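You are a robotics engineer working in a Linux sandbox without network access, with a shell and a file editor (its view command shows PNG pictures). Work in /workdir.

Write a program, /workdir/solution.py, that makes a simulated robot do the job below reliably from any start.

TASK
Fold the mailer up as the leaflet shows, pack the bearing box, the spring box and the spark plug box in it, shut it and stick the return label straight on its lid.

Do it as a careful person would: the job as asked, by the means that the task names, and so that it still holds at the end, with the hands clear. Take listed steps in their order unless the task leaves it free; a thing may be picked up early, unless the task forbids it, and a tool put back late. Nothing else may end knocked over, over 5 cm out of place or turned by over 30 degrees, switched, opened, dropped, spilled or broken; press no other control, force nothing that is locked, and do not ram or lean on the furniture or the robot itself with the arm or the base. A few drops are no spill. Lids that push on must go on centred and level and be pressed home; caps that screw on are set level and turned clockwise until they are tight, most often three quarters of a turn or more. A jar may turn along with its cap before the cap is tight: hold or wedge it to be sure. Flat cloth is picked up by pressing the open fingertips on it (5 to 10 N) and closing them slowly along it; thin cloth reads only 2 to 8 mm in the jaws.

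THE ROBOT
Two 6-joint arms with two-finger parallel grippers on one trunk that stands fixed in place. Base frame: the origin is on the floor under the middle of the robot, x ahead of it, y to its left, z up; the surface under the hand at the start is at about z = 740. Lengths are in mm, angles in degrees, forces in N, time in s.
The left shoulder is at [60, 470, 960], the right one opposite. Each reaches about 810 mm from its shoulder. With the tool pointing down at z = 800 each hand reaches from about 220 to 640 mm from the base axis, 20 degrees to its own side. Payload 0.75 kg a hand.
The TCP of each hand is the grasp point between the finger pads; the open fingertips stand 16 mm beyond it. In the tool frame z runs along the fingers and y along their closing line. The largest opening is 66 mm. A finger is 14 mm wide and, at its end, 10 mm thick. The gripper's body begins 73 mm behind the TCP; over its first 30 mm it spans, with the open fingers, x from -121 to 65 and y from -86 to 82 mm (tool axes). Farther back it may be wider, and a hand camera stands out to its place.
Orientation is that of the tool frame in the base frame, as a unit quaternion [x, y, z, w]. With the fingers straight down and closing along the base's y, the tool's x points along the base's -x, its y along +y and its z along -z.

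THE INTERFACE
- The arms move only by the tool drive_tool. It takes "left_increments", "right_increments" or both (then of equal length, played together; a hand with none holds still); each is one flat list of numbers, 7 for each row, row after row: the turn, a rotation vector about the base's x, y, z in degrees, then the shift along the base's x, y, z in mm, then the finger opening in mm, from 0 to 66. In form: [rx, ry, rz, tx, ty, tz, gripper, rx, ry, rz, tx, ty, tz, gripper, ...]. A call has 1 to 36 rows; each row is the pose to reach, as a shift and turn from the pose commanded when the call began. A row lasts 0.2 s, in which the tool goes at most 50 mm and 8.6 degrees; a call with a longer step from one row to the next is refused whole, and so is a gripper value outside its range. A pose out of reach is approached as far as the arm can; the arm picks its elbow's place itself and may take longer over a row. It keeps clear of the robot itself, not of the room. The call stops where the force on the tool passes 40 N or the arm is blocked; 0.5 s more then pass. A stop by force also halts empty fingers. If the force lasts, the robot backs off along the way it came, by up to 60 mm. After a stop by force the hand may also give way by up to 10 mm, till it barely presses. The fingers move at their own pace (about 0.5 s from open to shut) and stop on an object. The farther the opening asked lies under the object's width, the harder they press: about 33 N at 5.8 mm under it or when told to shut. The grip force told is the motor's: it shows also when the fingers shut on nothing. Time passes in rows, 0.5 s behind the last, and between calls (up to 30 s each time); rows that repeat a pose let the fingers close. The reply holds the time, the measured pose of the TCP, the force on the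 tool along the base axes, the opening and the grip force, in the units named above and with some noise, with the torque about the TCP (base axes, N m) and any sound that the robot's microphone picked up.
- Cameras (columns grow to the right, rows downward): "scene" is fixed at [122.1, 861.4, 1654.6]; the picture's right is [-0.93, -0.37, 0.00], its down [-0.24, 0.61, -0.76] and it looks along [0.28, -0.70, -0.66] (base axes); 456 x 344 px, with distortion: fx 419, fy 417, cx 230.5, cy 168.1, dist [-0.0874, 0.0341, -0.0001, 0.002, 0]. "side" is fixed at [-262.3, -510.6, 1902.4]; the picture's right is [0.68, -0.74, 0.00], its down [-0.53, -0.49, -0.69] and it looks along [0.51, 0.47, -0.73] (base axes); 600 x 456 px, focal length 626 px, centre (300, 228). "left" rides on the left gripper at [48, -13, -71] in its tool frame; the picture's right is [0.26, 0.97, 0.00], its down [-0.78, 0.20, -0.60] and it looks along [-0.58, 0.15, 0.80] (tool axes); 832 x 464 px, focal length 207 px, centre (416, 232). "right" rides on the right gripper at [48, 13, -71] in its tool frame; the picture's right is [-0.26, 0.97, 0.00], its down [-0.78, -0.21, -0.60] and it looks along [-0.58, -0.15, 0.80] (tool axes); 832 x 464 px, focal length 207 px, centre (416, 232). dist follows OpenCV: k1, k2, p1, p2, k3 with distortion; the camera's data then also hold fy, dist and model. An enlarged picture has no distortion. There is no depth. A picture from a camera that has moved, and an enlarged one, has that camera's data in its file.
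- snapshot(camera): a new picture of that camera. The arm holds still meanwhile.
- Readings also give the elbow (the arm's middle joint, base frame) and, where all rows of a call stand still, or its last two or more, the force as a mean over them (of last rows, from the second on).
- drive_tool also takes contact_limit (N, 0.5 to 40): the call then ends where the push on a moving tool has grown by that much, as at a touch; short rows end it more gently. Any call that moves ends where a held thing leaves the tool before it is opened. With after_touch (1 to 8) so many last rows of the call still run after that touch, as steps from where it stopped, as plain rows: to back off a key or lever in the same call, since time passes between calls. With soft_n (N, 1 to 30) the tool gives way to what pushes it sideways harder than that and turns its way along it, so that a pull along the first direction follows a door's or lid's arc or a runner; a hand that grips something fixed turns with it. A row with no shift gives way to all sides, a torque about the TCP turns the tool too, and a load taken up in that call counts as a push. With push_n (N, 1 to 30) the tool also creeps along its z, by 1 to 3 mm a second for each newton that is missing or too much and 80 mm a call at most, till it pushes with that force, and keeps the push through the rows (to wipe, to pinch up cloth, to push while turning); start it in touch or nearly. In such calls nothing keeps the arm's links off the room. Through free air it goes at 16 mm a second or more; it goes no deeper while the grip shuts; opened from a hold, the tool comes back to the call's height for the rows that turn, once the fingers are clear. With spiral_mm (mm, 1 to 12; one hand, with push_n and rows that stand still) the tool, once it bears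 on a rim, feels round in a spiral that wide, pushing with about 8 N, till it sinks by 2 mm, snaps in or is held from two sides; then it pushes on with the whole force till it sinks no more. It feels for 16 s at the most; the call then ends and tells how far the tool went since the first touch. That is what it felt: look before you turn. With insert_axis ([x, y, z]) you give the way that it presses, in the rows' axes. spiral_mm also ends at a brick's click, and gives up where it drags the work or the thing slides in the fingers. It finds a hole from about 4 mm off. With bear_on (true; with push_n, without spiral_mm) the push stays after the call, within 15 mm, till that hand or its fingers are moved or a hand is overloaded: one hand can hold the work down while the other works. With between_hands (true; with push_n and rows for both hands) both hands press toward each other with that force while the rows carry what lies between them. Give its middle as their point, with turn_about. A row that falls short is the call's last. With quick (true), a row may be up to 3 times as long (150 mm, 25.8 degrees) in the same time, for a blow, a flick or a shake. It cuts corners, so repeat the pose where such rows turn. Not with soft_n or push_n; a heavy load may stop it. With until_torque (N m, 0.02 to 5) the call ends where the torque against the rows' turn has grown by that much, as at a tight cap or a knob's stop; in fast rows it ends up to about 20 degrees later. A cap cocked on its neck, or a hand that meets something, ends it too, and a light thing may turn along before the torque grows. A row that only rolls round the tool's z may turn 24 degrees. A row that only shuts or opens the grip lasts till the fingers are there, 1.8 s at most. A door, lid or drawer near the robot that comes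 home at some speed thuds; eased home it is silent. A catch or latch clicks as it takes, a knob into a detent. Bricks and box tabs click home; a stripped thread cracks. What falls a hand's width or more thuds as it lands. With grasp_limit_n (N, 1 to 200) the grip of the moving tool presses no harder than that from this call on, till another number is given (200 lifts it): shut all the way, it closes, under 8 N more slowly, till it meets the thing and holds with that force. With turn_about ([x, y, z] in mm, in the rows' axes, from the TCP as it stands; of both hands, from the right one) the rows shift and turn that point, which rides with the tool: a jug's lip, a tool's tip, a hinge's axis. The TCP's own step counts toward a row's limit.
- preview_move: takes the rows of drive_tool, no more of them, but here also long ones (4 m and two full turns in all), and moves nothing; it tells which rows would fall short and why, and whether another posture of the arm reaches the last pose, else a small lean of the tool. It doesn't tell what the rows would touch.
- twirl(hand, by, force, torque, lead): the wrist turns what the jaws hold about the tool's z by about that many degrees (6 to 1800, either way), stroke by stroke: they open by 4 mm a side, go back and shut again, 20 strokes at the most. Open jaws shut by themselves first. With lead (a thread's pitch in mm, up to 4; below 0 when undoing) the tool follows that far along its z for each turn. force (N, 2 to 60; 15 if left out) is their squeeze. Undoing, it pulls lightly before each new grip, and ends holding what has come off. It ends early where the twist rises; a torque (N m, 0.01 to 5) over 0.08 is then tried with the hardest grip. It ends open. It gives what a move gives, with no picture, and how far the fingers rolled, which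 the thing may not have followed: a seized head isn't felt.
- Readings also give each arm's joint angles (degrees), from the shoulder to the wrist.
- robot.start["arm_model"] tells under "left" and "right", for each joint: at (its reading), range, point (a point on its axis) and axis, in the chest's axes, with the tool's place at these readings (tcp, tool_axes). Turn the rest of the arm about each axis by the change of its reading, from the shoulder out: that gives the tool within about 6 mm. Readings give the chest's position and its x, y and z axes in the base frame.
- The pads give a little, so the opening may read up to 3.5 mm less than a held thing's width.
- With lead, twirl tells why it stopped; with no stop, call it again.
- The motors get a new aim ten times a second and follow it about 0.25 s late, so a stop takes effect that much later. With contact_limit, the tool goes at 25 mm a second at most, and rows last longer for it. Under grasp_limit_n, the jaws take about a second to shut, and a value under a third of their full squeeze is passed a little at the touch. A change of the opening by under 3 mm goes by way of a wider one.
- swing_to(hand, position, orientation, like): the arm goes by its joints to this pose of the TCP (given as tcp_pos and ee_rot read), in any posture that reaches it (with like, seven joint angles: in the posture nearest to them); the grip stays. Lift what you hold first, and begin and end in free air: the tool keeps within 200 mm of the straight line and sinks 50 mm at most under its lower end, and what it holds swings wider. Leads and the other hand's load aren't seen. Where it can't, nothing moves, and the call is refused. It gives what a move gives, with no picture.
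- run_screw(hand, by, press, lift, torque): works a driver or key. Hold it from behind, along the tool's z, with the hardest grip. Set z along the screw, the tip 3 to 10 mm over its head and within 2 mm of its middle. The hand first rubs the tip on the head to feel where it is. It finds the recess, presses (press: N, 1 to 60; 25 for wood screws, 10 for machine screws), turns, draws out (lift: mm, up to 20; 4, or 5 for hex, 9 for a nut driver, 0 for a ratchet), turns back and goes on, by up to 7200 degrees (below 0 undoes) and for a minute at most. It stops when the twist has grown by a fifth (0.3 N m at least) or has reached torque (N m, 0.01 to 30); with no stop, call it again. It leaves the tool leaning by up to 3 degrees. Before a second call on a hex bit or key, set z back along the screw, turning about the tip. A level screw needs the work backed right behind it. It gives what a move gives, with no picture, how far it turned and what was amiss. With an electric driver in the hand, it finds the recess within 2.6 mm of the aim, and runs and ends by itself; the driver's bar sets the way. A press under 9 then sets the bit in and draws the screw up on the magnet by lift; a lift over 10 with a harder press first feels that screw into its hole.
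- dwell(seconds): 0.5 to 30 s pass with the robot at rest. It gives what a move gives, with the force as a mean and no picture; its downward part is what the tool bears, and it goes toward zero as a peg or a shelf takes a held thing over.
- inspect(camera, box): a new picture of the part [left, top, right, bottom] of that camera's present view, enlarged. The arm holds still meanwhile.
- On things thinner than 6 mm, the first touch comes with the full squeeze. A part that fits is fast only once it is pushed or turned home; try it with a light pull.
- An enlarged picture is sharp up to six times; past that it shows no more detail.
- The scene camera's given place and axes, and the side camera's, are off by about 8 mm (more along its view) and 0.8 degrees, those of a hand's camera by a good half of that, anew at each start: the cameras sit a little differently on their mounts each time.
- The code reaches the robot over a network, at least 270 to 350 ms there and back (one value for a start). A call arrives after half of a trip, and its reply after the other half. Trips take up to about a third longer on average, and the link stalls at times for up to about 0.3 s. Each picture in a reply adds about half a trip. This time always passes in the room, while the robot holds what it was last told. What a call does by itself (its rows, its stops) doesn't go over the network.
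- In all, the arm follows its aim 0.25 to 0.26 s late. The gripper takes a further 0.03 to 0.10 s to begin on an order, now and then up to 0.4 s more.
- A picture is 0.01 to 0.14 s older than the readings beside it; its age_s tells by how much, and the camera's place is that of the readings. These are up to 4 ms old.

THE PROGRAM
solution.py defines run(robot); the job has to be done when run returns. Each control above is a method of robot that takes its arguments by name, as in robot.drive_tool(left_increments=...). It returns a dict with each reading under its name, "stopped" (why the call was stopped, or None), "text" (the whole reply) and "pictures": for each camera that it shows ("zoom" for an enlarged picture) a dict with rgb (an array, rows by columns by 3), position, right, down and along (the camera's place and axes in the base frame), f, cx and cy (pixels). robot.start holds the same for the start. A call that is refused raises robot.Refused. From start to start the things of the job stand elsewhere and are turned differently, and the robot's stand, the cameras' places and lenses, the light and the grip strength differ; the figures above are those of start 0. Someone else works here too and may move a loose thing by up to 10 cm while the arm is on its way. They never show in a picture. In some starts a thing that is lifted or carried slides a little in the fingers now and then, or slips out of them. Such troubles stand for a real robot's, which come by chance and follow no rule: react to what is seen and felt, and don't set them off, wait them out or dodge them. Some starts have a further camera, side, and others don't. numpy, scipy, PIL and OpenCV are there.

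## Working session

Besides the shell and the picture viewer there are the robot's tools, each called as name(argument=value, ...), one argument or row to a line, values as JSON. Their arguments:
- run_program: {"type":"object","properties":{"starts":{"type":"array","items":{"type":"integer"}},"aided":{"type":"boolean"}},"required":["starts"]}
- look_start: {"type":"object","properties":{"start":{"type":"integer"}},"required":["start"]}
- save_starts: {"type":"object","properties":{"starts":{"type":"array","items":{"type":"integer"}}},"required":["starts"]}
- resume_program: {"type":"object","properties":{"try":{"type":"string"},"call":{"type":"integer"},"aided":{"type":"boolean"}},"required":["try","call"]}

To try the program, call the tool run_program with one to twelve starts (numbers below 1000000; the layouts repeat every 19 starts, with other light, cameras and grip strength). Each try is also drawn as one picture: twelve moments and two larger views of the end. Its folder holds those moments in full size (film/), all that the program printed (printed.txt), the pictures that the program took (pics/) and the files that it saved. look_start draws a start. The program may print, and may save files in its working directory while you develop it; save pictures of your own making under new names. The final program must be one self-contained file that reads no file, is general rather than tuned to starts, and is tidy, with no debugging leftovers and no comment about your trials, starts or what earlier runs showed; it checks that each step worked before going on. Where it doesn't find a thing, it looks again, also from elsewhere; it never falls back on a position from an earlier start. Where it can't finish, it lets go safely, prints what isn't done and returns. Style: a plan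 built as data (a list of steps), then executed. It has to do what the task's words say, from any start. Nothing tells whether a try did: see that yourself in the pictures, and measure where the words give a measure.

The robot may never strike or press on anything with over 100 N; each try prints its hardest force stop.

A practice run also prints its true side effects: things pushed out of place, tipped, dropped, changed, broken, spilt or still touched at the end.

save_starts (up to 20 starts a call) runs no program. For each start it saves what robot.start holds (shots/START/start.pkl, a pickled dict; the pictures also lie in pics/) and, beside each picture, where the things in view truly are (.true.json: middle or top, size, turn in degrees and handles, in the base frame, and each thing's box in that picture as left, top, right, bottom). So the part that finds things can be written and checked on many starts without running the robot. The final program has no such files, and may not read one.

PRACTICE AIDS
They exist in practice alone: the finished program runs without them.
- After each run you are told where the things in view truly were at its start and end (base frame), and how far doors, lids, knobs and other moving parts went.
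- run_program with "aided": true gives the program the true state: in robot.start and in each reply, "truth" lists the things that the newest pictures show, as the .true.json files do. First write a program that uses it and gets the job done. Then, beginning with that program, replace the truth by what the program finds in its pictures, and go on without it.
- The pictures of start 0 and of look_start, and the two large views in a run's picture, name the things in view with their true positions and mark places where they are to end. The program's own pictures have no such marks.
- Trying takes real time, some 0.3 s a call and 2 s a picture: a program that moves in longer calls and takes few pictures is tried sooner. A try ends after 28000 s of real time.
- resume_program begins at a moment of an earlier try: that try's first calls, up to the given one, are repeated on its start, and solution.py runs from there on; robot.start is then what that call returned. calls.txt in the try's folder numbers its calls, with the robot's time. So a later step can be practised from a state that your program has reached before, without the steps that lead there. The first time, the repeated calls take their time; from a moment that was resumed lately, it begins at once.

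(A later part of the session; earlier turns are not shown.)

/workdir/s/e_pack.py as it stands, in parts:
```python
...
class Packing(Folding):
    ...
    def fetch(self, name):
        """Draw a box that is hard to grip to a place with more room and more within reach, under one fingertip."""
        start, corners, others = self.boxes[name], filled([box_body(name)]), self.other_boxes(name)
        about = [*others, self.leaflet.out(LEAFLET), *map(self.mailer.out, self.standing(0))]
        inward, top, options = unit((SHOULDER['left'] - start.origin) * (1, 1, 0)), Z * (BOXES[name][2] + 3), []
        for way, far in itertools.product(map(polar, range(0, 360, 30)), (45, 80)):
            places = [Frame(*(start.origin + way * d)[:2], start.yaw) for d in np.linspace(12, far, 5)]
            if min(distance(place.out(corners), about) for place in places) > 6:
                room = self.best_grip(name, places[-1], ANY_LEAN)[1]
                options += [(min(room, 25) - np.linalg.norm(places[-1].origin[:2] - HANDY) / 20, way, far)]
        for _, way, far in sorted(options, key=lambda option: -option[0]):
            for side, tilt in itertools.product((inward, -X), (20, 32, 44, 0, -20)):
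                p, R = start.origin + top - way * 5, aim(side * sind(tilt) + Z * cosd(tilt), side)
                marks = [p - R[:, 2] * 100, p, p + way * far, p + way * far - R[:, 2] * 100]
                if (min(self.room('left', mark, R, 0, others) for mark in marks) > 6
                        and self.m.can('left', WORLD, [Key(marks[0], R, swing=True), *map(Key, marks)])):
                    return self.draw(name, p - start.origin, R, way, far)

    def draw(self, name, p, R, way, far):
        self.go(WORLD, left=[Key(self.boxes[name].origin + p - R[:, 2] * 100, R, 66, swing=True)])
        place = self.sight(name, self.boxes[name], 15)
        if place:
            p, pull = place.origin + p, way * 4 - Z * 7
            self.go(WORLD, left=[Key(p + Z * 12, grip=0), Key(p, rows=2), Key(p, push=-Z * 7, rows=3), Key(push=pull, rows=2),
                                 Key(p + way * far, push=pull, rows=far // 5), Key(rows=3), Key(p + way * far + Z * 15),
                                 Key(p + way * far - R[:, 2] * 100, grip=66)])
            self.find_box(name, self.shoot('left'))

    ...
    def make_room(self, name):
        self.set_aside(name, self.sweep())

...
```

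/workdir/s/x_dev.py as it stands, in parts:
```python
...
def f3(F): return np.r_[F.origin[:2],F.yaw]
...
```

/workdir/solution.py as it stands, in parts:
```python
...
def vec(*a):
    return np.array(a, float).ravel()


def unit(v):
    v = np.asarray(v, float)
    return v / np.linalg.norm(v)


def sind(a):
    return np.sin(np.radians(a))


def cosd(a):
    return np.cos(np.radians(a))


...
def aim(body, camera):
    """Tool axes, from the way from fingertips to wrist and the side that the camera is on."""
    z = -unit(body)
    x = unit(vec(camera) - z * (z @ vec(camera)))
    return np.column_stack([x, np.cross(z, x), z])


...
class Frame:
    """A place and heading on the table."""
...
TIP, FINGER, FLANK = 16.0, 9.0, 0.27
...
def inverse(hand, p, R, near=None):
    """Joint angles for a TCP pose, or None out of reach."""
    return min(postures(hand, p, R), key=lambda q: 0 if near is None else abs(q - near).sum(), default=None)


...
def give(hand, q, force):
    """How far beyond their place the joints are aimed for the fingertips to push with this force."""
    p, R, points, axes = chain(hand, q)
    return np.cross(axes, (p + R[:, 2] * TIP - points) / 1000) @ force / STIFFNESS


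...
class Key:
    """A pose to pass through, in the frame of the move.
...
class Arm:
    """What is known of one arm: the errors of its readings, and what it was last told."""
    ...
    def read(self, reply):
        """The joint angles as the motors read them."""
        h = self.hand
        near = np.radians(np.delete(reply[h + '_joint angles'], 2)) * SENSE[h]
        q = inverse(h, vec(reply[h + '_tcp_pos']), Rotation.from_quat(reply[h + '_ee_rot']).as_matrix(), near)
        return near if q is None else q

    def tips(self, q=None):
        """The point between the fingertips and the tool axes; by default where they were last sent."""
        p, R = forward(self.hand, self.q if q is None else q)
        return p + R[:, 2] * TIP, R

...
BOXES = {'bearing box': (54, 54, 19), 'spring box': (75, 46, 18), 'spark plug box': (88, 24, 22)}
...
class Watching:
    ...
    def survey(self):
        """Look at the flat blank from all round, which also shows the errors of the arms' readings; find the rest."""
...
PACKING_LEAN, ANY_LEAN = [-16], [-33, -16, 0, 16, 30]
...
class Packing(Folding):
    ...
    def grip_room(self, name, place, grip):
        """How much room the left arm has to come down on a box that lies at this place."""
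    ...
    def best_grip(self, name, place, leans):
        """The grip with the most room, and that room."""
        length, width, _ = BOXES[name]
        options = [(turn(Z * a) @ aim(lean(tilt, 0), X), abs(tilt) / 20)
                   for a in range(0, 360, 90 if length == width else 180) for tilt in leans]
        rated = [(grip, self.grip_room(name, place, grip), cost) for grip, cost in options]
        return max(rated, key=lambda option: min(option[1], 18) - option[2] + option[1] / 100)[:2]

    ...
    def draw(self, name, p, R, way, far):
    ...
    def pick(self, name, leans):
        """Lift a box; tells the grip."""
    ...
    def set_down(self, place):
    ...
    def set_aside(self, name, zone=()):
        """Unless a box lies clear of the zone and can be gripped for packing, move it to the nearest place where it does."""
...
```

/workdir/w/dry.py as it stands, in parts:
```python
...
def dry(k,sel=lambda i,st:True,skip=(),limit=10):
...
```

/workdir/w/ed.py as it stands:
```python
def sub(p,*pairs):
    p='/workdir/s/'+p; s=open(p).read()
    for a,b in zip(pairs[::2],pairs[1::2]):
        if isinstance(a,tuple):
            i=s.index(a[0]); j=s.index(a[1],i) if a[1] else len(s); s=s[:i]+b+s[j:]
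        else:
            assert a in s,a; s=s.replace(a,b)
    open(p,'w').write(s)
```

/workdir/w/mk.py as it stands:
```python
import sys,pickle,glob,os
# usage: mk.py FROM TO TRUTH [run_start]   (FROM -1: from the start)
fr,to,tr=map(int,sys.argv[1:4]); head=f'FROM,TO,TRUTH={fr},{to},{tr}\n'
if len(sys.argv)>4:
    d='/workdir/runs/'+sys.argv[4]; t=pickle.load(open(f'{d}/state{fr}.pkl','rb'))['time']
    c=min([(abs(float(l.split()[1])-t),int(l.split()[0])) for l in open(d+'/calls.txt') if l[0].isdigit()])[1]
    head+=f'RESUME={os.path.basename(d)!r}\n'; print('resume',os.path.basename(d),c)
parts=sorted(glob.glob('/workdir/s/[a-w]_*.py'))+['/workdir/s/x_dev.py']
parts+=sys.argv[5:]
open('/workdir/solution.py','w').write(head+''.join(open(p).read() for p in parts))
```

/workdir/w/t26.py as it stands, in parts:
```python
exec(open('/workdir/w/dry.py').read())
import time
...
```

```bash
cd /workdir; cat > w/near.py <<'E'

def experiment(j,plan):
    try: experiment2(j,plan)
    except Failed as e: print('FAILED',e)
def experiment2(j,plan):
    K=int(re.findall(r'\d+',os.getcwd())[-1]); name,yaw,x={8:('spark plug box',90,255),27:('spring box',90,240),141:('spark plug box',80,225)}[K]
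    j.i=0; j.survey(); j.i=3
    grip=j.pick(name,ANY_LEAN); j.set_down(max((Frame(320,470,yaw+a) for a in(0,180)),key=lambda P:j.grip_room(name,P,grip)))
    j.draw(name,Z*(BOXES[name][2]+3),aim(X*sind(20)+Z*cosd(20),-X),-X,320-x); print('parked',f3(j.boxes[name]),j.best_grip(name,j.boxes[name],ANY_LEAN)[1])
    j.tries=1; j.set_aside(name); print('after',f3(j.boxes[name]),j.best_grip(name,j.boxes[name],PACKING_LEAN)[1])
    j.pick(name,PACKING_LEAN); j.set_down(j.boxes[name]); print('picked')
E
python3 w/mk.py -1 99 0; cat w/near.py >> solution.py; python3 -c "import ast;ast.parse(open('solution.py').read())"
```

```text
(no output)
```

run_program(
  starts=[8,27,141],
  aided=true,
)

```text
start 8: the program ran to its end; ended at 226 s after 93 calls; force stops 0; side effects: none; picture: runs/082_start8/film.png
truly, at the start (base frame, mm): mailer middle [330.0, 39.0, 741.0], turned -86.0 degrees; bearing box middle [405.0, 373.0, 749.0], turned -7.0 degrees; mailer inside top [334.0, 39.0, 743.0], turned -86.0 degrees; spring box middle [446.0, 529.0, 749.0], turned 155.0 degrees; spark plug box middle [294.0, 346.0, 751.0], turned 39.0 degrees; return label middle [451.0, -312.0, 815.0], turned -82.0 degrees; mailer front wall middle [243.0, 32.0, 741.0], turned to -0.0 degrees (shut 90.0, open 0.0); mailer right front ear middle [253.0, -92.0, 741.0], turned to -0.0 degrees (shut 90.0, open 0.0); mailer right outer wall middle [341.0, -96.0, 741.0], turned to -0.0 degrees (shut 90.0, open 0.0); mailer back wall middle [418.0, 46.0, 741.0], turned to -0.0 degrees (shut 90.0, open 0.0); mailer right wall top middle [343.0, -130.0, 741.0], turned to 0.0 degrees (shut 90.0, open 0.0); mailer right back ear middle [426.0, -79.0, 741.0], turned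 to 0.0 degrees (shut 90.0, open 0.0); mailer left front ear middle [234.0, 157.0, 741.0], turned to -0.0 degrees (shut 90.0, open 0.0); mailer right inner wall middle [346.0, -165.0, 741.0], turned to 0.0 degrees (shut 90.0, open 0.0); mailer left outer wall middle [320.0, 174.0, 741.0], turned to -0.0 degrees (shut 90.0, open 0.0); mailer left back ear middle [407.0, 170.0, 741.0], turned to 0.0 degrees (shut 90.0, open 0.0)
truly, at the end (base frame, mm): mailer middle [330.0, 39.0, 741.0], turned -86.0 degrees; bearing box middle [405.0, 373.0, 749.0], turned -7.0 degrees; mailer inside top [334.0, 39.0, 743.0], turned -86.0 degrees; spring box middle [446.0, 529.0, 749.0], turned 155.0 degrees; spark plug box middle [256.0, 479.0, 751.0], turned 90.0 degrees; return label middle [451.0, -312.0, 815.0], turned -82.0 degrees; mailer left inner wall middle [315.0, 243.0, 741.0], turned to 0.0 degrees (shut 90.0, open 0.0); mailer right inner wall middle [346.0, -165.0, 741.0], turned to 0.0 degrees (shut 90.0, open 0.0); label feeder middle [493.0, -306.0, 777.0], turned -82.0 degrees; mailer right wall top middle [343.0, -130.0, 741.0], turned to 0.0 degrees (shut 90.0, open 0.0); mailer left wall top middle [317.0, 208.0, 741.0], turned to 0.0 degrees (shut 90.0, open 0.0); mailer right outer wall middle [341.0, -96.0, 741.0], turned to -0.0 degrees (shut 90.0, open 0.0); mailer right front ear middle [253.0, -92.0, 741.0], turned to -0.0 degrees (shut 90.0, open 0.0); mailer right back ear middle [426.0, -79.0, 741.0], turned to 0.0 degrees (shut 90.0, open 0.0); mailer left outer wall middle [320.0, 174.0, 741.0], turned to -0.0 degrees (shut 90.0, open 0.0); mailer left back ear middle [407.0, 170.0, 741.0], turned to 0.0 degrees (shut 90.0, open 0.0)
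truly, parts that move: mailer front wall turns from 90 (shut) to 0 (open) degrees: -0 at the start, -0 to -0 on the way, -0 at the end; mailer right front ear turns from 90 (shut) to 0 (open) degrees: -0 at the start, -0 to -0 on the way, -0 at the end; mailer right outer wall turns from 90 (shut) to 0 (open) degrees: -0 at the start, -0 to -0 on the way, -0 at the end; mailer back wall turns from 90 (shut) to 0 (open) degrees: -0 at the start, -0 to -0 on the way, -0 at the end; mailer right wall top turns from 90 (shut) to 0 (open) degrees: 0 at the start, 0 to 0 on the way, 0 at the end; mailer right back ear turns from 90 (shut) to 0 (open) degrees: 0 at the start, 0 to 0 on the way, 0 at the end; mailer left front ear turns from 90 (shut) to 0 (open) degrees: -0 at the start, -0 to -0 on the way, -0 at the end; mailer right inner wall turns from 90 (shut) to 0 (open) degrees: 0 at the start, 0 to 0 on the way, 0 at the end
parked [258.1 474.2  89.8] -6.0
FAILED the spark plug box is out of reach

start 27: the program ran to its end; ended at 230 s after 100 calls; force stops 0; side effects: none; picture: runs/082_start27/film.png
truly, at the start (base frame, mm): mailer middle [330.0, 39.0, 741.0], turned -86.0 degrees; bearing box middle [405.0, 373.0, 749.0], turned -7.0 degrees; mailer inside top [334.0, 39.0, 743.0], turned -86.0 degrees; spring box middle [446.0, 529.0, 749.0], turned 154.0 degrees; spark plug box middle [295.0, 346.0, 751.0], turned 39.0 degrees; return label middle [451.0, -312.0, 815.0], turned -82.0 degrees; mailer left inner wall middle [315.0, 242.0, 741.0], turned to 0.0 degrees (shut 90.0, open 0.0); mailer left wall top middle [317.0, 208.0, 741.0], turned to 0.0 degrees (shut 90.0, open 0.0); mailer front wall middle [243.0,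 32.0, 741.0], turned to -0.0 degrees (shut 90.0, open 0.0); mailer left back ear middle [407.0, 170.0, 741.0], turned to 0.0 degrees (shut 90.0, open 0.0); mailer right front ear middle [253.0, -92.0, 741.0], turned to -0.0 degrees (shut 90.0, open 0.0); mailer left outer wall middle [320.0, 173.0, 741.0], turned to -0.0 degrees (shut 90.0, open 0.0); mailer right outer wall middle [341.0, -96.0, 741.0], turned to -0.0 degrees (shut 90.0, open 0.0); mailer right wall top middle [343.0, -131.0, 741.0], turned to 0.0 degrees (shut 90.0, open 0.0); mailer left lid wing middle [496.0, 167.0, 741.0], turned to 0.0 degrees (shut 90.0, open 0.0); mailer back wall middle [418.0, 46.0, 741.0], turned to -0.0 degrees (shut 90.0, open 0.0)
truly, at the end (base frame, mm): mailer middle [330.0, 39.0, 741.0], turned -86.0 degrees; bearing box middle [405.0, 373.0, 749.0], turned -7.0 degrees; mailer inside top [334.0, 39.0, 743.0], turned -86.0 degrees; spring box middle [321.0, 475.0, 749.0], turned -88.0 degrees; spark plug box middle [295.0, 346.0, 751.0], turned 39.0 degrees; return label middle [451.0, -312.0, 815.0], turned -82.0 degrees; mailer left inner wall middle [315.0, 242.0, 741.0], turned to 0.0 degrees (shut 90.0, open 0.0); mailer right inner wall middle [346.0, -165.0, 741.0], turned to 0.0 degrees (shut 90.0, open 0.0); label feeder middle [493.0, -307.0, 777.0], turned -82.0 degrees; mailer right wall top middle [343.0, -131.0, 741.0], turned to 0.0 degrees (shut 90.0, open 0.0); mailer right outer wall middle [341.0, -96.0, 741.0], turned to -0.0 degrees (shut 90.0, open 0.0); mailer left wall top middle [317.0, 208.0, 741.0], turned to 0.0 degrees (shut 90.0, open 0.0); mailer right front ear middle [253.0, -92.0, 741.0], turned to -0.0 degrees (shut 90.0, open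 0.0); mailer right back ear middle [426.0, -79.0, 741.0], turned to 0.0 degrees (shut 90.0, open 0.0); mailer left outer wall middle [320.0, 173.0, 741.0], turned to -0.0 degrees (shut 90.0, open 0.0); mailer left back ear middle [407.0, 170.0, 741.0], turned to 0.0 degrees (shut 90.0, open 0.0)
truly, parts that move: mailer left inner wall turns from 90 (shut) to 0 (open) degrees: 0 at the start, 0 to 0 on the way, 0 at the end; mailer left wall top turns from 90 (shut) to 0 (open) degrees: 0 at the start, 0 to 0 on the way, 0 at the end; mailer front wall turns from 90 (shut) to 0 (open) degrees: -0 at the start, -0 to -0 on the way, -0 at the end; mailer left back ear turns from 90 (shut) to 0 (open) degrees: 0 at the start, 0 to 0 on the way, 0 at the end; mailer right front ear turns from 90 (shut) to 0 (open) degrees: -0 at the start, -0 to -0 on the way, -0 at the end; mailer left outer wall turns from 90 (shut) to 0 (open) degrees: -0 at the start, -0 to -0 on the way, -0 at the end; mailer right outer wall turns from 90 (shut) to 0 (open) degrees: -0 at the start, -0 to -0 on the way, -0 at the end; mailer right wall top turns from 90 (shut) to 0 (open) degrees: 0 at the start, 0 to 0 on the way, 0 at the end
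parked [244.5 469.4  90.4] -10.0
after [324.9 469.2  91.2] 39.730172580787034
picked

start 141: the program ran to its end; ended at 274 s after 120 calls; force stops 0; side effects: none; picture: runs/082_start141/film.png
truly, at the start (base frame, mm): mailer middle [330.0, 39.0, 741.0], turned -86.0 degrees; bearing box middle [405.0, 373.0, 749.0], turned -7.0 degrees; mailer inside top [334.0, 39.0, 743.0], turned -86.0 degrees; spring box middle [446.0, 529.0, 749.0], turned 155.0 degrees; spark plug box middle [294.0, 346.0, 751.0], turned 39.0 degrees; return label middle [451.0, -312.0, 815.0], turned -82.0 degrees; mailer back wall middle [418.0, 46.0, 741.0], turned to -0.0 degrees (shut 90.0, open 0.0); mailer right outer wall middle [341.0, -96.0, 741.0], turned to -0.0 degrees (shut 90.0, open 0.0); mailer right back ear middle [426.0, -79.0, 741.0], turned to 0.0 degrees (shut 90.0, open 0.0); mailer front wall middle [243.0, 32.0, 741.0], turned to -0.0 degrees (shut 90.0, open 0.0); mailer right wall top middle [343.0, -130.0, 741.0], turned to 0.0 degrees (shut 90.0, open 0.0); mailer right front ear middle [253.0, -92.0, 741.0], turned to -0.0 degrees (shut 90.0, open 0.0); mailer right inner wall middle [346.0, -165.0, 741.0], turned to 0.0 degrees (shut 90.0, open 0.0); mailer lid middle [504.0, 52.0, 741.0], turned to -0.0 degrees (shut 90.0, open 0.0); mailer right lid wing middle [513.0, -63.0, 741.0], turned to 0.0 degrees (shut 90.0, open 0.0); mailer left outer wall middle [320.0, 174.0, 741.0], turned to -0.0 degrees (shut 90.0, open 0.0)
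truly, at the end (base frame, mm): mailer middle [330.0, 39.0, 741.0], turned -86.0 degrees; bearing box middle [405.0, 373.0, 749.0], turned -7.0 degrees; mailer inside top [334.0, 39.0, 743.0], turned -86.0 degrees; spring box middle [446.0, 529.0, 749.0], turned 155.0 degrees; spark plug box middle [317.0, 465.0, 751.0], turned 90.0 degrees; return label middle [451.0, -312.0, 815.0], turned -82.0 degrees; mailer left inner wall middle [315.0, 243.0, 741.0], turned to 0.0 degrees (shut 90.0, open 0.0); mailer right inner wall middle [346.0, -165.0, 741.0], turned to 0.0 degrees (shut 90.0, open 0.0); label feeder middle [493.0, -306.0, 777.0], turned -82.0 degrees; mailer right wall top middle [343.0, -130.0, 741.0], turned to 0.0 degrees (shut 90.0, open 0.0); mailer left wall top middle [317.0, 208.0, 741.0], turned to 0.0 degrees (shut 90.0, open 0.0); mailer right outer wall middle [341.0, -96.0, 741.0], turned to -0.0 degrees (shut 90.0, open 0.0); mailer right front ear middle [253.0, -92.0, 741.0], turned to -0.0 degrees (shut 90.0, open 0.0); mailer right back ear middle [426.0, -79.0, 741.0], turned to 0.0 degrees (shut 90.0, open 0.0); mailer left outer wall middle [320.0, 174.0, 741.0], turned to -0.0 degrees (shut 90.0, open 0.0); mailer left back ear middle [407.0, 170.0, 741.0], turned to 0.0 degrees (shut 90.0, open 0.0)
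truly, parts that move: mailer back wall turns from 90 (shut) to 0 (open) degrees: -0 at the start, -0 to -0 on the way, -0 at the end; mailer right outer wall turns from 90 (shut) to 0 (open) degrees: -0 at the start, -0 to -0 on the way, -0 at the end; mailer right back ear turns from 90 (shut) to 0 (open) degrees: 0 at the start, 0 to 0 on the way, 0 at the end; mailer front wall turns from 90 (shut) to 0 (open) degrees: -0 at the start, -0 to -0 on the way, -0 at the end; mailer right wall top turns from 90 (shut) to 0 (open) degrees: 0 at the start, 0 to 0 on the way, 0 at the end; mailer right front ear turns from 90 (shut) to 0 (open) degrees: -0 at the start, -0 to -0 on the way, -0 at the end; mailer right inner wall turns from 90 (shut) to 0 (open) degrees: 0 at the start, 0 to 0 on the way, 0 at the end; mailer lid turns from 90 (shut) to 0 (open) degrees: -0 at the start, -0 to -0 on the way, -0 at the end
parked [277.1 467.7  82.6] 7.388776271172958
after [321.2 459.5  89.6] 36.2220122126804
picked
```

```bash
cd /workdir; cp old/solution_076.py solution.py; tail -n +5 runs/082_start8/log.txt | cut -c1-170 | tail -32; echo; tail -n +5 runs/082_start141/log.txt | cut -c1-170 | sed -n 8,40p
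```

```text
        t92 l[-1,0,110] e[-1,0,0] g66 F3
    box [19, 20] spark plug box [297.2 341.7  38.2] 1.0 [ 3. -4.] -1 z [740.0, 762.0] tilt 0
        t96 l[0,0,44] e[0,0,-1] g66 F4
    box [20, 21] spark plug box [297.1 341.8  37.8] 1.0 [ 3. -4.] -1 z [740.0, 762.0] tilt 0
        t102 l[0,1,9] e[0,1,-1] g23 F7
        t104 l[-1,1,97] e[-1,1,-3] g23 F6
        t109 l[2,0,11] e[2,0,0] g23 F3
        t112 l[1,2,109] e[1,2,-1] g66 F5
    box [21, 22] spark plug box [320.  471.9  90.6] 1.0 [ 4. -5.] 0 z [740.0, 762.0] tilt 0
        t118 l[355,473,858] e[1,1,0] g66 F7
    box [22, 23] spark plug box [319.4 471.4  90.3] 1.0 [ 3. -6.] -1 z [740.0, 762.0] tilt 0
        t128 l[291,471,858] e[2,0,-1] g66 F5
    box [23, 24] spark plug box [258.1 474.2  89.8] 1.0 [ 3. -5.] 0 z [740.0, 762.0] tilt 0
        t135 l[475,298,1065] e[0,0,-1] g66 F12 r[474,-297,1066] e[-1,1,0] g66 F13
        t145 l[478,296,976] e[1,-1,0] g66 F7 r[337,-224,1005] e[1,1,-1] g66 F6
        t160 l[289,121,973] e[0,0,0] g66 F7
    box [28, 29] spark plug box [257.4 477.5  90.6] 0.37 [ 2. -1.] 1 z [740.0, 762.0] tilt 0
        t174 l[288,478,860] e[1,-1,1] g66 F2
    box [29, 30] spark plug box [258.1 474.2  90.1] 1.0 [ 3. -5.] 0 z [740.0, 762.0] tilt 0
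        t184 l[368,476,859] e[0,0,0] g66 F5
    box [30, 31] spark plug box [258.2 474.2  89. ] 0.89 [ 3. -5.] -1 z [740.0, 762.0] tilt 0
        t194 l[286,474,859] e[-1,-1,0] g66 F7
    box [31, 32] spark plug box [259.2 474.3  89.3] 1.0 [ 4. -5.] -1 z [740.0, 762.0] tilt 0
        t204 l[368,475,857] e[-1,0,-2] g66 F4
    box [32, 33] spark plug box [259.3 474.2  89.2] 0.89 [ 3. -5.] -1 z [740.0, 762.0] tilt 0
        t214 l[290,475,859] e[2,0,0] g66 F6
    box [33, 34] spark plug box [259.2 474.1  89.5] 1.0 [ 3. -5.] 0 z [740.0, 762.0] tilt 0
        t224 l[367,474,858] e[-2,-1,-1] g66 F4
    box [34, 35] spark plug box [259.1 474.3  89.5] 0.86 [ 3. -5.] -1 z [740.0, 762.0] tilt 0

        t111 l[2,2,109] e[2,2,-1] g66 F5
    box [21, 22] spark plug box [320.  470.6  80.8] 1.0 [ 5. -4.] 0 z [740.0, 762.0] tilt 0
        t117 l[353,473,859] e[-1,2,0] g66 F6
    box [22, 23] spark plug box [319.3 470.   80.4] 1.0 [ 4. -5.] -1 z [740.0, 762.0] tilt 0
        t128 l[257,472,858] e[-2,2,-1] g66 F5
    box [23, 24] spark plug box [277.1 467.7  82.6] 0.95 [ 5. -5.] 0 z [740.0, 762.0] tilt 0
        t136 l[473,298,1066] e[-1,0,0] g66 F13 r[474,-298,1064] e[-1,0,-2] g66 F12
        t146 l[479,295,976] e[2,-1,0] g66 F8 r[337,-225,1007] e[1,-1,1] g66 F7
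        t161 l[290,122,973] e[0,0,0] g66 F7
    box [28, 29] spark plug box [276.4 470.7  82.9] 0.43 [ 4. -2.] 0 z [740.0, 762.0] tilt 0
        t176 l[274,471,866] e[3,0,1] g66 F6
    box [29, 30] spark plug box [277.2 467.7  82.4] 1.0 [ 5. -5.] -1 z [740.0, 762.0] tilt 0
        t186 l[352,467,865] e[0,-1,0] g65 F5
    box [30, 31] spark plug box [275.9 468.   82.4] 0.94 [ 4. -5.] -1 z [740.0, 762.0] tilt 0
        t196 l[272,468,866] e[1,0,1] g65 F6
    box [31, 32] spark plug box [277.1 467.8  82.3] 1.0 [ 5. -5.] -1 z [740.0, 762.0] tilt 0
        t206 l[353,469,863] e[1,1,-2] g65 F5
    box [32, 33] spark plug box [275.8 467.9  82.4] 0.92 [ 4. -5.] -1 z [740.0, 762.0] tilt 0
        t215 l[274,468,866] e[3,0,1] g65 F5
    box [33, 34] spark plug box [276.9 467.7  82.3] 1.0 [ 5. -5.] -1 z [740.0, 762.0] tilt 0
        t226 l[350,470,865] e[-2,2,0] g66 F5
    box [34, 35] spark plug box [276.  467.9  82.4] 0.94 [ 4. -5.] -1 z [740.0, 762.0] tilt 0
        t231 l[54,-1,94] e[0,-1,0] g66 F2
    box [35, 36] spark plug box [276.8 467.2  82.3] 1.0 [ 5. -6.] -1 z [740.0, 762.0] tilt 0
        t235 l[18,-1,40] e[1,-1,0] g66 F4
    box [36, 37] spark plug box [276.4 467.7  82.6] 0.98 [ 4. -5.] 0 z [740.0, 762.0] tilt 0
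        t241 l[0,0,8] e[0,0,-2] g23 F6
        t242 l[39,-2,87] e[1,-2,-1] g23 F5
        t246 l[1,0,10] e[1,0,-1] g23 F4
        t250 l[53,0,92] e[-1,0,-2] g66 F4
    box [37, 38] spark plug box [321.2 459.5  89.6] 1.0 [ 4. -7.] 0 z [740.0, 762.0] tilt 0
        t254 l[28,1,106] e[0,1,0] g66 F7
    box [38, 39] spark plug box [320.9 460.1  89.8] 1.0 [ 4. -6.] 0 z [740.0, 762.0] tilt 0
```

```bash
cd /workdir; python3 - <<'E'
exec(open('/workdir/w/dry.py').read())
for x,y,t in ((230,470,-20),(258,474,-20),(320,470,-20),(450,420,20),(670,286,20),(740,470,44)):
    s=unit(vec(60-x,470-y,0)); R=aim(s*sind(t)+Z*cosd(t),s); q=inverse('left',vec(x,y,762)-R[:,2]*TIP,R); a=Arm('left')
    print(x,y,(a.tips(q+give('left',q,-Z*7))[0]-a.tips(q)[0]).round(1))
exec(open('w/ed.py').read())
sub('e_pack.py','Z * (BOXES[name][2] + 3), []','Z * (BOXES[name][2] - 1), []','Key(p + Z * 12, grip=0), Key(p, rows=2)','Key(p + Z * 16, grip=0), Key(p, rows=3)','Key(p + way * far + Z * 15),','Key(p + way * far + Z * 19),')
E
cat > w/near.py <<'E'

def experiment(j,plan):
    try: experiment2(j,plan)
    except Failed as e: print('FAILED',e)
def experiment2(j,plan):
    K=int(re.findall(r'\d+',os.getcwd())[-1])
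    j.i=0; j.survey(); j.i=3
    if K==5:
        print(f3(j.boxes['spark plug box'])); j.make_room('spark plug box'); return print(f3(j.boxes['spark plug box']))
    name,yaw,x={8:('spark plug box',90,255),27:('bearing box',45,220),141:('spark plug box',80,230)}[K]
    grip=j.pick(name,ANY_LEAN); j.set_down(max((Frame(320,470,yaw+a) for a in(0,180)),key=lambda P:j.grip_room(name,P,grip)))
    j.draw(name,Z*(BOXES[name][2]-1),aim(X*sind(20)+Z*cosd(20),-X),-X,320-x); print('parked',f3(j.boxes[name]),j.best_grip(name,j.boxes[name],ANY_LEAN)[1])
    j.tries=1; j.set_aside(name); print('after',f3(j.boxes[name]),j.best_grip(name,j.boxes[name],PACKING_LEAN)[1])
    j.pick(name,PACKING_LEAN); j.set_down(j.boxes[name]); print('picked')
E
python3 w/mk.py -1 99 0; cat w/near.py >> solution.py; python3 -c "import ast;ast.parse(open('solution.py').read())"
```

```text
230 470 [-0.8  0.  -0.9]
258 474 [-1.1 -0.  -1.2]
320 470 [-1.6  0.  -2.1]
450 420 [-4.   0.5 -5. ]
670 286 [ -5.2   1.6 -12.7]
740 470 [ -6.2   0.  -15.2]
```

run_program(
  starts=[8,27,141,5],
  aided=true,
)

```text
start 8: the program ran to its end; ended at 213 s after 94 calls; force stops 0; side effects: none; picture: runs/083_start8/film.png
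truly, at the start (base frame, mm): mailer middle [330.0, 39.0, 741.0], turned -86.0 degrees; bearing box middle [405.0, 373.0, 749.0], turned -7.0 degrees; mailer inside top [334.0, 39.0, 743.0], turned -86.0 degrees; spring box middle [446.0, 529.0, 749.0], turned 155.0 degrees; spark plug box middle [294.0, 346.0, 751.0], turned 39.0 degrees; return label middle [451.0, -312.0, 815.0], turned -82.0 degrees; mailer front wall middle [243.0, 32.0, 741.0], turned to -0.0 degrees (shut 90.0, open 0.0); mailer right front ear middle [253.0, -92.0, 741.0], turned to -0.0 degrees (shut 90.0, open 0.0); mailer right outer wall middle [341.0, -96.0, 741.0], turned to -0.0 degrees (shut 90.0, open 0.0); mailer back wall middle [418.0, 46.0, 741.0], turned to -0.0 degrees (shut 90.0, open 0.0); mailer right wall top middle [343.0, -130.0, 741.0], turned to 0.0 degrees (shut 90.0, open 0.0); mailer right back ear middle [426.0, -79.0, 741.0], turned to 0.0 degrees (shut 90.0, open 0.0); mailer left front ear middle [234.0, 157.0, 741.0], turned to -0.0 degrees (shut 90.0, open 0.0); mailer right inner wall middle [346.0, -165.0, 741.0], turned to 0.0 degrees (shut 90.0, open 0.0); mailer left outer wall middle [320.0, 174.0, 741.0], turned to -0.0 degrees (shut 90.0, open 0.0); mailer left back ear middle [407.0, 170.0, 741.0], turned to 0.0 degrees (shut 90.0, open 0.0)
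truly, at the end (base frame, mm): mailer middle [330.0, 39.0, 741.0], turned -86.0 degrees; bearing box middle [405.0, 373.0, 749.0], turned -7.0 degrees; mailer inside top [334.0, 39.0, 743.0], turned -86.0 degrees; spring box middle [446.0, 529.0, 749.0], turned 155.0 degrees; spark plug box middle [334.0, 479.0, 751.0], turned 92.0 degrees; return label middle [451.0, -312.0, 815.0], turned -82.0 degrees; mailer left inner wall middle [315.0, 243.0, 741.0], turned to 0.0 degrees (shut 90.0, open 0.0); mailer left wall top middle [317.0, 208.0, 741.0], turned to 0.0 degrees (shut 90.0, open 0.0); mailer right inner wall middle [346.0, -165.0, 741.0], turned to 0.0 degrees (shut 90.0, open 0.0); label feeder middle [493.0, -306.0, 777.0], turned -82.0 degrees; mailer right wall top middle [343.0, -130.0, 741.0], turned to 0.0 degrees (shut 90.0, open 0.0); mailer left outer wall middle [320.0, 174.0, 741.0], turned to -0.0 degrees (shut 90.0, open 0.0); mailer left back ear middle [407.0, 170.0, 741.0], turned to 0.0 degrees (shut 90.0, open 0.0); mailer right outer wall middle [341.0, -96.0, 741.0], turned to -0.0 degrees (shut 90.0, open 0.0); mailer right front ear middle [253.0, -92.0, 741.0], turned to -0.0 degrees (shut 90.0, open 0.0); mailer left front ear middle [234.0, 157.0, 741.0], turned to -0.0 degrees (shut 90.0, open 0.0)
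truly, parts that move: mailer front wall turns from 90 (shut) to 0 (open) degrees: -0 at the start, -0 to -0 on the way, -0 at the end; mailer right front ear turns from 90 (shut) to 0 (open) degrees: -0 at the start, -0 to -0 on the way, -0 at the end; mailer right outer wall turns from 90 (shut) to 0 (open) degrees: -0 at the start, -0 to -0 on the way, -0 at the end; mailer back wall turns from 90 (shut) to 0 (open) degrees: -0 at the start, -0 to -0 on the way, -0 at the end; mailer right wall top turns from 90 (shut) to 0 (open) degrees: 0 at the start, 0 to 0 on the way, 0 at the end; mailer right back ear turns from 90 (shut) to 0 (open) degrees: 0 at the start, 0 to 0 on the way, 0 at the end; mailer left front ear turns from 90 (shut) to 0 (open) degrees: -0 at the start, -0 to -0 on the way, -0 at the end; mailer right inner wall turns from 90 (shut) to 0 (open) degrees: 0 at the start, 0 to 0 on the way, 0 at the end
parked [260.6 473.5  92.3] -6.0
after [337.6 474.1  92.2] 37.58430887028277
picked

start 27: the program ran to its end; ended at 218 s after 95 calls; force stops 0; side effects: none; picture: runs/083_start27/film.png
truly, at the start (base frame, mm): mailer middle [330.0, 39.0, 741.0], turned -86.0 degrees; bearing box middle [405.0, 373.0, 749.0], turned -7.0 degrees; mailer inside top [334.0, 39.0, 743.0], turned -86.0 degrees; spring box middle [446.0, 529.0, 749.0], turned 154.0 degrees; spark plug box middle [295.0, 346.0, 751.0], turned 39.0 degrees; return label middle [451.0, -312.0, 815.0], turned -82.0 degrees; mailer left inner wall middle [315.0, 242.0, 741.0], turned to 0.0 degrees (shut 90.0, open 0.0); mailer left wall top middle [317.0, 208.0, 741.0], turned to 0.0 degrees (shut 90.0, open 0.0); mailer front wall middle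 [243.0, 32.0, 741.0], turned to -0.0 degrees (shut 90.0, open 0.0); mailer left back ear middle [407.0, 170.0, 741.0], turned to 0.0 degrees (shut 90.0, open 0.0); mailer right front ear middle [253.0, -92.0, 741.0], turned to -0.0 degrees (shut 90.0, open 0.0); mailer left outer wall middle [320.0, 173.0, 741.0], turned to -0.0 degrees (shut 90.0, open 0.0); mailer right outer wall middle [341.0, -96.0, 741.0], turned to -0.0 degrees (shut 90.0, open 0.0); mailer right wall top middle [343.0, -131.0, 741.0], turned to 0.0 degrees (shut 90.0, open 0.0); mailer left lid wing middle [496.0, 167.0, 741.0], turned to 0.0 degrees (shut 90.0, open 0.0); mailer back wall middle [418.0, 46.0, 741.0], turned to -0.0 degrees (shut 90.0, open 0.0)
truly, at the end (base frame, mm): mailer middle [330.0, 39.0, 741.0], turned -86.0 degrees; bearing box middle [275.0, 427.0, 749.0], turned 41.0 degrees; mailer inside top [334.0, 39.0, 743.0], turned -86.0 degrees; spring box middle [446.0, 529.0, 749.0], turned 154.0 degrees; spark plug box middle [295.0, 346.0, 751.0], turned 39.0 degrees; return label middle [451.0, -312.0, 815.0], turned -82.0 degrees; mailer left inner wall middle [315.0, 242.0, 741.0], turned to 0.0 degrees (shut 90.0, open 0.0); mailer left wall top middle [317.0, 208.0, 741.0], turned to 0.0 degrees (shut 90.0, open 0.0); mailer left outer wall middle [320.0, 173.0, 741.0], turned to -0.0 degrees (shut 90.0, open 0.0); mailer left front ear middle [234.0, 157.0, 741.0], turned to -0.0 degrees (shut 90.0, open 0.0); mailer left back ear middle [407.0, 170.0, 741.0], turned to 0.0 degrees (shut 90.0, open 0.0); mailer right inner wall middle [346.0, -165.0, 741.0], turned to 0.0 degrees (shut 90.0, open 0.0); label feeder middle [493.0, -307.0, 777.0], turned -82.0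 degrees; mailer right wall top middle [343.0, -131.0, 741.0], turned to 0.0 degrees (shut 90.0, open 0.0); mailer right outer wall middle [341.0, -96.0, 741.0], turned to -0.0 degrees (shut 90.0, open 0.0); mailer right front ear middle [253.0, -92.0, 741.0], turned to -0.0 degrees (shut 90.0, open 0.0)
truly, parts that move: mailer left inner wall turns from 90 (shut) to 0 (open) degrees: 0 at the start, 0 to 0 on the way, 0 at the end; mailer left wall top turns from 90 (shut) to 0 (open) degrees: 0 at the start, 0 to 0 on the way, 0 at the end; mailer front wall turns from 90 (shut) to 0 (open) degrees: -0 at the start, -0 to -0 on the way, -0 at the end; mailer left back ear turns from 90 (shut) to 0 (open) degrees: 0 at the start, 0 to 0 on the way, 0 at the end; mailer right front ear turns from 90 (shut) to 0 (open) degrees: -0 at the start, -0 to -0 on the way, -0 at the end; mailer left outer wall turns from 90 (shut) to 0 (open) degrees: -0 at the start, -0 to -0 on the way, -0 at the end; mailer right outer wall turns from 90 (shut) to 0 (open) degrees: -0 at the start, -0 to -0 on the way, -0 at the end; mailer right wall top turns from 90 (shut) to 0 (open) degrees: 0 at the start, 0 to 0 on the way, 0 at the end
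parked [231.8 470.1  45.7] 3.4462730996459072
after [278.6 421.7  40.5] 25.07653957706532
picked

start 141: the program ran to its end; ended at 187 s after 82 calls; force stops 1, the hardest at 40 N; side effects: none; picture: runs/083_start141/film.png
truly, at the start (base frame, mm): mailer middle [330.0, 39.0, 741.0], turned -86.0 degrees; bearing box middle [405.0, 373.0, 749.0], turned -7.0 degrees; mailer inside top [334.0, 39.0, 743.0], turned -86.0 degrees; spring box middle [446.0, 529.0, 749.0], turned 155.0 degrees; spark plug box middle [294.0, 346.0, 751.0], turned 39.0 degrees; return label middle [451.0, -312.0, 815.0], turned -82.0 degrees; mailer back wall middle [418.0, 46.0, 741.0], turned to -0.0 degrees (shut 90.0, open 0.0); mailer right outer wall middle [341.0, -96.0, 741.0], turned to -0.0 degrees (shut 90.0, open 0.0); mailer right back ear middle [426.0, -79.0, 741.0], turned to 0.0 degrees (shut 90.0, open 0.0); mailer front wall middle [243.0, 32.0, 741.0], turned to -0.0 degrees (shut 90.0, open 0.0); mailer right wall top middle [343.0, -130.0, 741.0], turned to 0.0 degrees (shut 90.0, open 0.0); mailer right front ear middle [253.0, -92.0, 741.0], turned to -0.0 degrees (shut 90.0, open 0.0); mailer right inner wall middle [346.0, -165.0, 741.0], turned to 0.0 degrees (shut 90.0, open 0.0); mailer lid middle [504.0, 52.0, 741.0], turned to -0.0 degrees (shut 90.0, open 0.0); mailer right lid wing middle [513.0, -63.0, 741.0], turned to 0.0 degrees (shut 90.0, open 0.0); mailer left outer wall middle [320.0, 174.0, 741.0], turned to -0.0 degrees (shut 90.0, open 0.0)
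truly, at the end (base frame, mm): mailer middle [330.0, 39.0, 741.0], turned -86.0 degrees; bearing box middle [405.0, 373.0, 749.0], turned -7.0 degrees; mailer inside top [334.0, 39.0, 743.0], turned -86.0 degrees; spring box middle [446.0, 529.0, 749.0], turned 155.0 degrees; spark plug box middle [236.0, 471.0, 751.0], turned 80.0 degrees; return label middle [451.0, -312.0, 815.0], turned -82.0 degrees; mailer left inner wall middle [315.0, 243.0, 741.0], turned to 0.0 degrees (shut 90.0, open 0.0); mailer left wall top middle [317.0, 208.0, 741.0], turned to 0.0 degrees (shut 90.0, open 0.0); mailer right inner wall middle [346.0, -165.0, 741.0], turned to 0.0 degrees (shut 90.0, open 0.0); label feeder middle [493.0, -306.0, 777.0], turned -82.0 degrees; mailer right wall top middle [343.0, -130.0, 741.0], turned to 0.0 degrees (shut 90.0, open 0.0); mailer left outer wall middle [320.0, 174.0, 741.0], turned to -0.0 degrees (shut 90.0, open 0.0); mailer right outer wall middle [341.0, -96.0, 741.0], turned to -0.0 degrees (shut 90.0, open 0.0); mailer left front ear middle [234.0, 157.0, 741.0], turned to -0.0 degrees (shut 90.0, open 0.0); mailer right front ear middle [253.0, -92.0, 741.0], turned to -0.0 degrees (shut 90.0, open 0.0); mailer right back ear middle [426.0, -79.0, 741.0], turned to 0.0 degrees (shut 90.0, open 0.0)
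truly, parts that move: mailer back wall turns from 90 (shut) to 0 (open) degrees: -0 at the start, -0 to -0 on the way, -0 at the end; mailer right outer wall turns from 90 (shut) to 0 (open) degrees: -0 at the start, -0 to -0 on the way, -0 at the end; mailer right back ear turns from 90 (shut) to 0 (open) degrees: 0 at the start, 0 to 0 on the way, 0 at the end; mailer front wall turns from 90 (shut) to 0 (open) degrees: -0 at the start, -0 to -0 on the way, -0 at the end; mailer right wall top turns from 90 (shut) to 0 (open) degrees: 0 at the start, 0 to 0 on the way, 0 at the end; mailer right front ear turns from 90 (shut) to 0 (open) degrees: -0 at the start, -0 to -0 on the way, -0 at the end; mailer right inner wall turns from 90 (shut) to 0 (open) degrees: 0 at the start, 0 to 0 on the way, 0 at the end; mailer lid turns from 90 (shut) to 0 (open) degrees: -0 at the start, -0 to -0 on the way, -0 at the end
parked [238.9 468.   79.7] -6.249438030045923
FAILED stopped in row 17 (left hand): the force on the tool passed its limit at 40 N (the readings are from after the stop); the commanded pose is now the measured one

start 5: the program ran to its end; ended at 155 s after 69 calls; force stops 0; side effects: none; picture: runs/083_start5/film.png
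truly, at the start (base frame, mm): mailer middle [465.0, 20.0, 741.0], turned 106.0 degrees; bearing box middle [551.0, 372.0, 749.0], turned -24.0 degrees; mailer inside top [461.0, 19.0, 743.0], turned 106.0 degrees; spring box middle [332.0, 302.0, 749.0], turned 6.0 degrees; spark plug box middle [670.0, 286.0, 751.0], turned -102.0 degrees; return label middle [440.0, -383.0, 815.0], turned -73.0 degrees; mailer right inner wall middle [410.0, 216.0, 741.0], turned to 0.0 degrees (shut 90.0, open 0.0); mailer right wall top middle [419.0, 183.0, 741.0], turned to 0.0 degrees (shut 90.0, open 0.0); mailer right outer wall middle [428.0, 150.0, 741.0], turned to -0.0 degrees (shut 90.0, open 0.0); mailer right front ear middle [515.0, 163.0, 741.0], turned to -0.0 degrees (shut 90.0, open 0.0); mailer lid middle [297.0, -27.0, 741.0], turned to -0.0 degrees (shut 90.0, open 0.0); mailer right back ear middle [348.0, 117.0, 741.0], turned to 0.0 degrees (shut 90.0, open 0.0); mailer tuck flap middle [217.0, -50.0, 741.0], turned to -0.0 degrees (shut 90.0, open 0.0); mailer left lid wing middle [328.0, -138.0, 741.0], turned to 0.0 degrees (shut 90.0, open 0.0); mailer back wall middle [380.0, -4.0, 741.0], turned to -0.0 degrees (shut 90.0, open 0.0); mailer right lid wing middle [265.0, 84.0, 741.0], turned to 0.0 degrees (shut 90.0, open 0.0)
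truly, at the end (base frame, mm): mailer middle [465.0, 20.0, 741.0], turned 106.0 degrees; bearing box middle [551.0, 372.0, 749.0], turned -24.0 degrees; mailer inside top [461.0, 19.0, 743.0], turned 106.0 degrees; spring box middle [332.0, 302.0, 749.0], turned 6.0 degrees; spark plug box middle [453.0, 430.0, 751.0], turned -136.0 degrees; return label middle [440.0, -383.0, 815.0], turned -73.0 degrees; mailer right inner wall middle [410.0, 216.0, 741.0], turned to 0.0 degrees (shut 90.0, open 0.0); mailer right wall top middle [419.0, 183.0, 741.0], turned to 0.0 degrees (shut 90.0, open 0.0); mailer left lid wing middle [328.0, -138.0, 741.0], turned to 0.0 degrees (shut 90.0, open 0.0); mailer right front ear middle [515.0, 163.0, 741.0], turned to -0.0 degrees (shut 90.0, open 0.0); mailer right outer wall middle [428.0, 150.0, 741.0], turned to -0.0 degrees (shut 90.0, open 0.0); mailer left back ear middle [415.0, -124.0, 741.0], turned to 0.0 degrees (shut 90.0, open 0.0); label feeder middle [481.0, -371.0, 777.0], turned -73.0 degrees; mailer left inner wall middle [520.0, -177.0, 741.0], turned to 0.0 degrees (shut 90.0, open 0.0); mailer left wall top middle [511.0, -144.0, 741.0], turned to 0.0 degrees (shut 90.0, open 0.0); mailer left outer wall middle [501.0, -110.0, 741.0], turned to -0.0 degrees (shut 90.0, open 0.0)
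truly, parts that move: mailer right inner wall turns from 90 (shut) to 0 (open) degrees: 0 at the start, 0 to 0 on the way, 0 at the end; mailer right wall top turns from 90 (shut) to 0 (open) degrees: 0 at the start, 0 to 0 on the way, 0 at the end; mailer right outer wall turns from 90 (shut) to 0 (open) degrees: -0 at the start, -0 to -0 on the way, -0 at the end; mailer right front ear turns from 90 (shut) to 0 (open) degrees: -0 at the start, -0 to -0 on the way, -0 at the end; mailer lid turns from 90 (shut) to 0 (open) degrees: -0 at the start, -0 to -0 on the way, -0 at the end; mailer right back ear turns from 90 (shut) to 0 (open) degrees: 0 at the start, 0 to 0 on the way, 0 at the end; mailer tuck flap turns from 90 (shut) to 0 (open) degrees: -0 at the start, -0 to -0 on the way, -0 at the end; mailer left lid wing turns from 90 (shut) to 0 (open) degrees: 0 at the start, 0 to 0 on the way, 0 at the end
[662.8 293.9  77.2]
[444.8 433.8  45.3]
```

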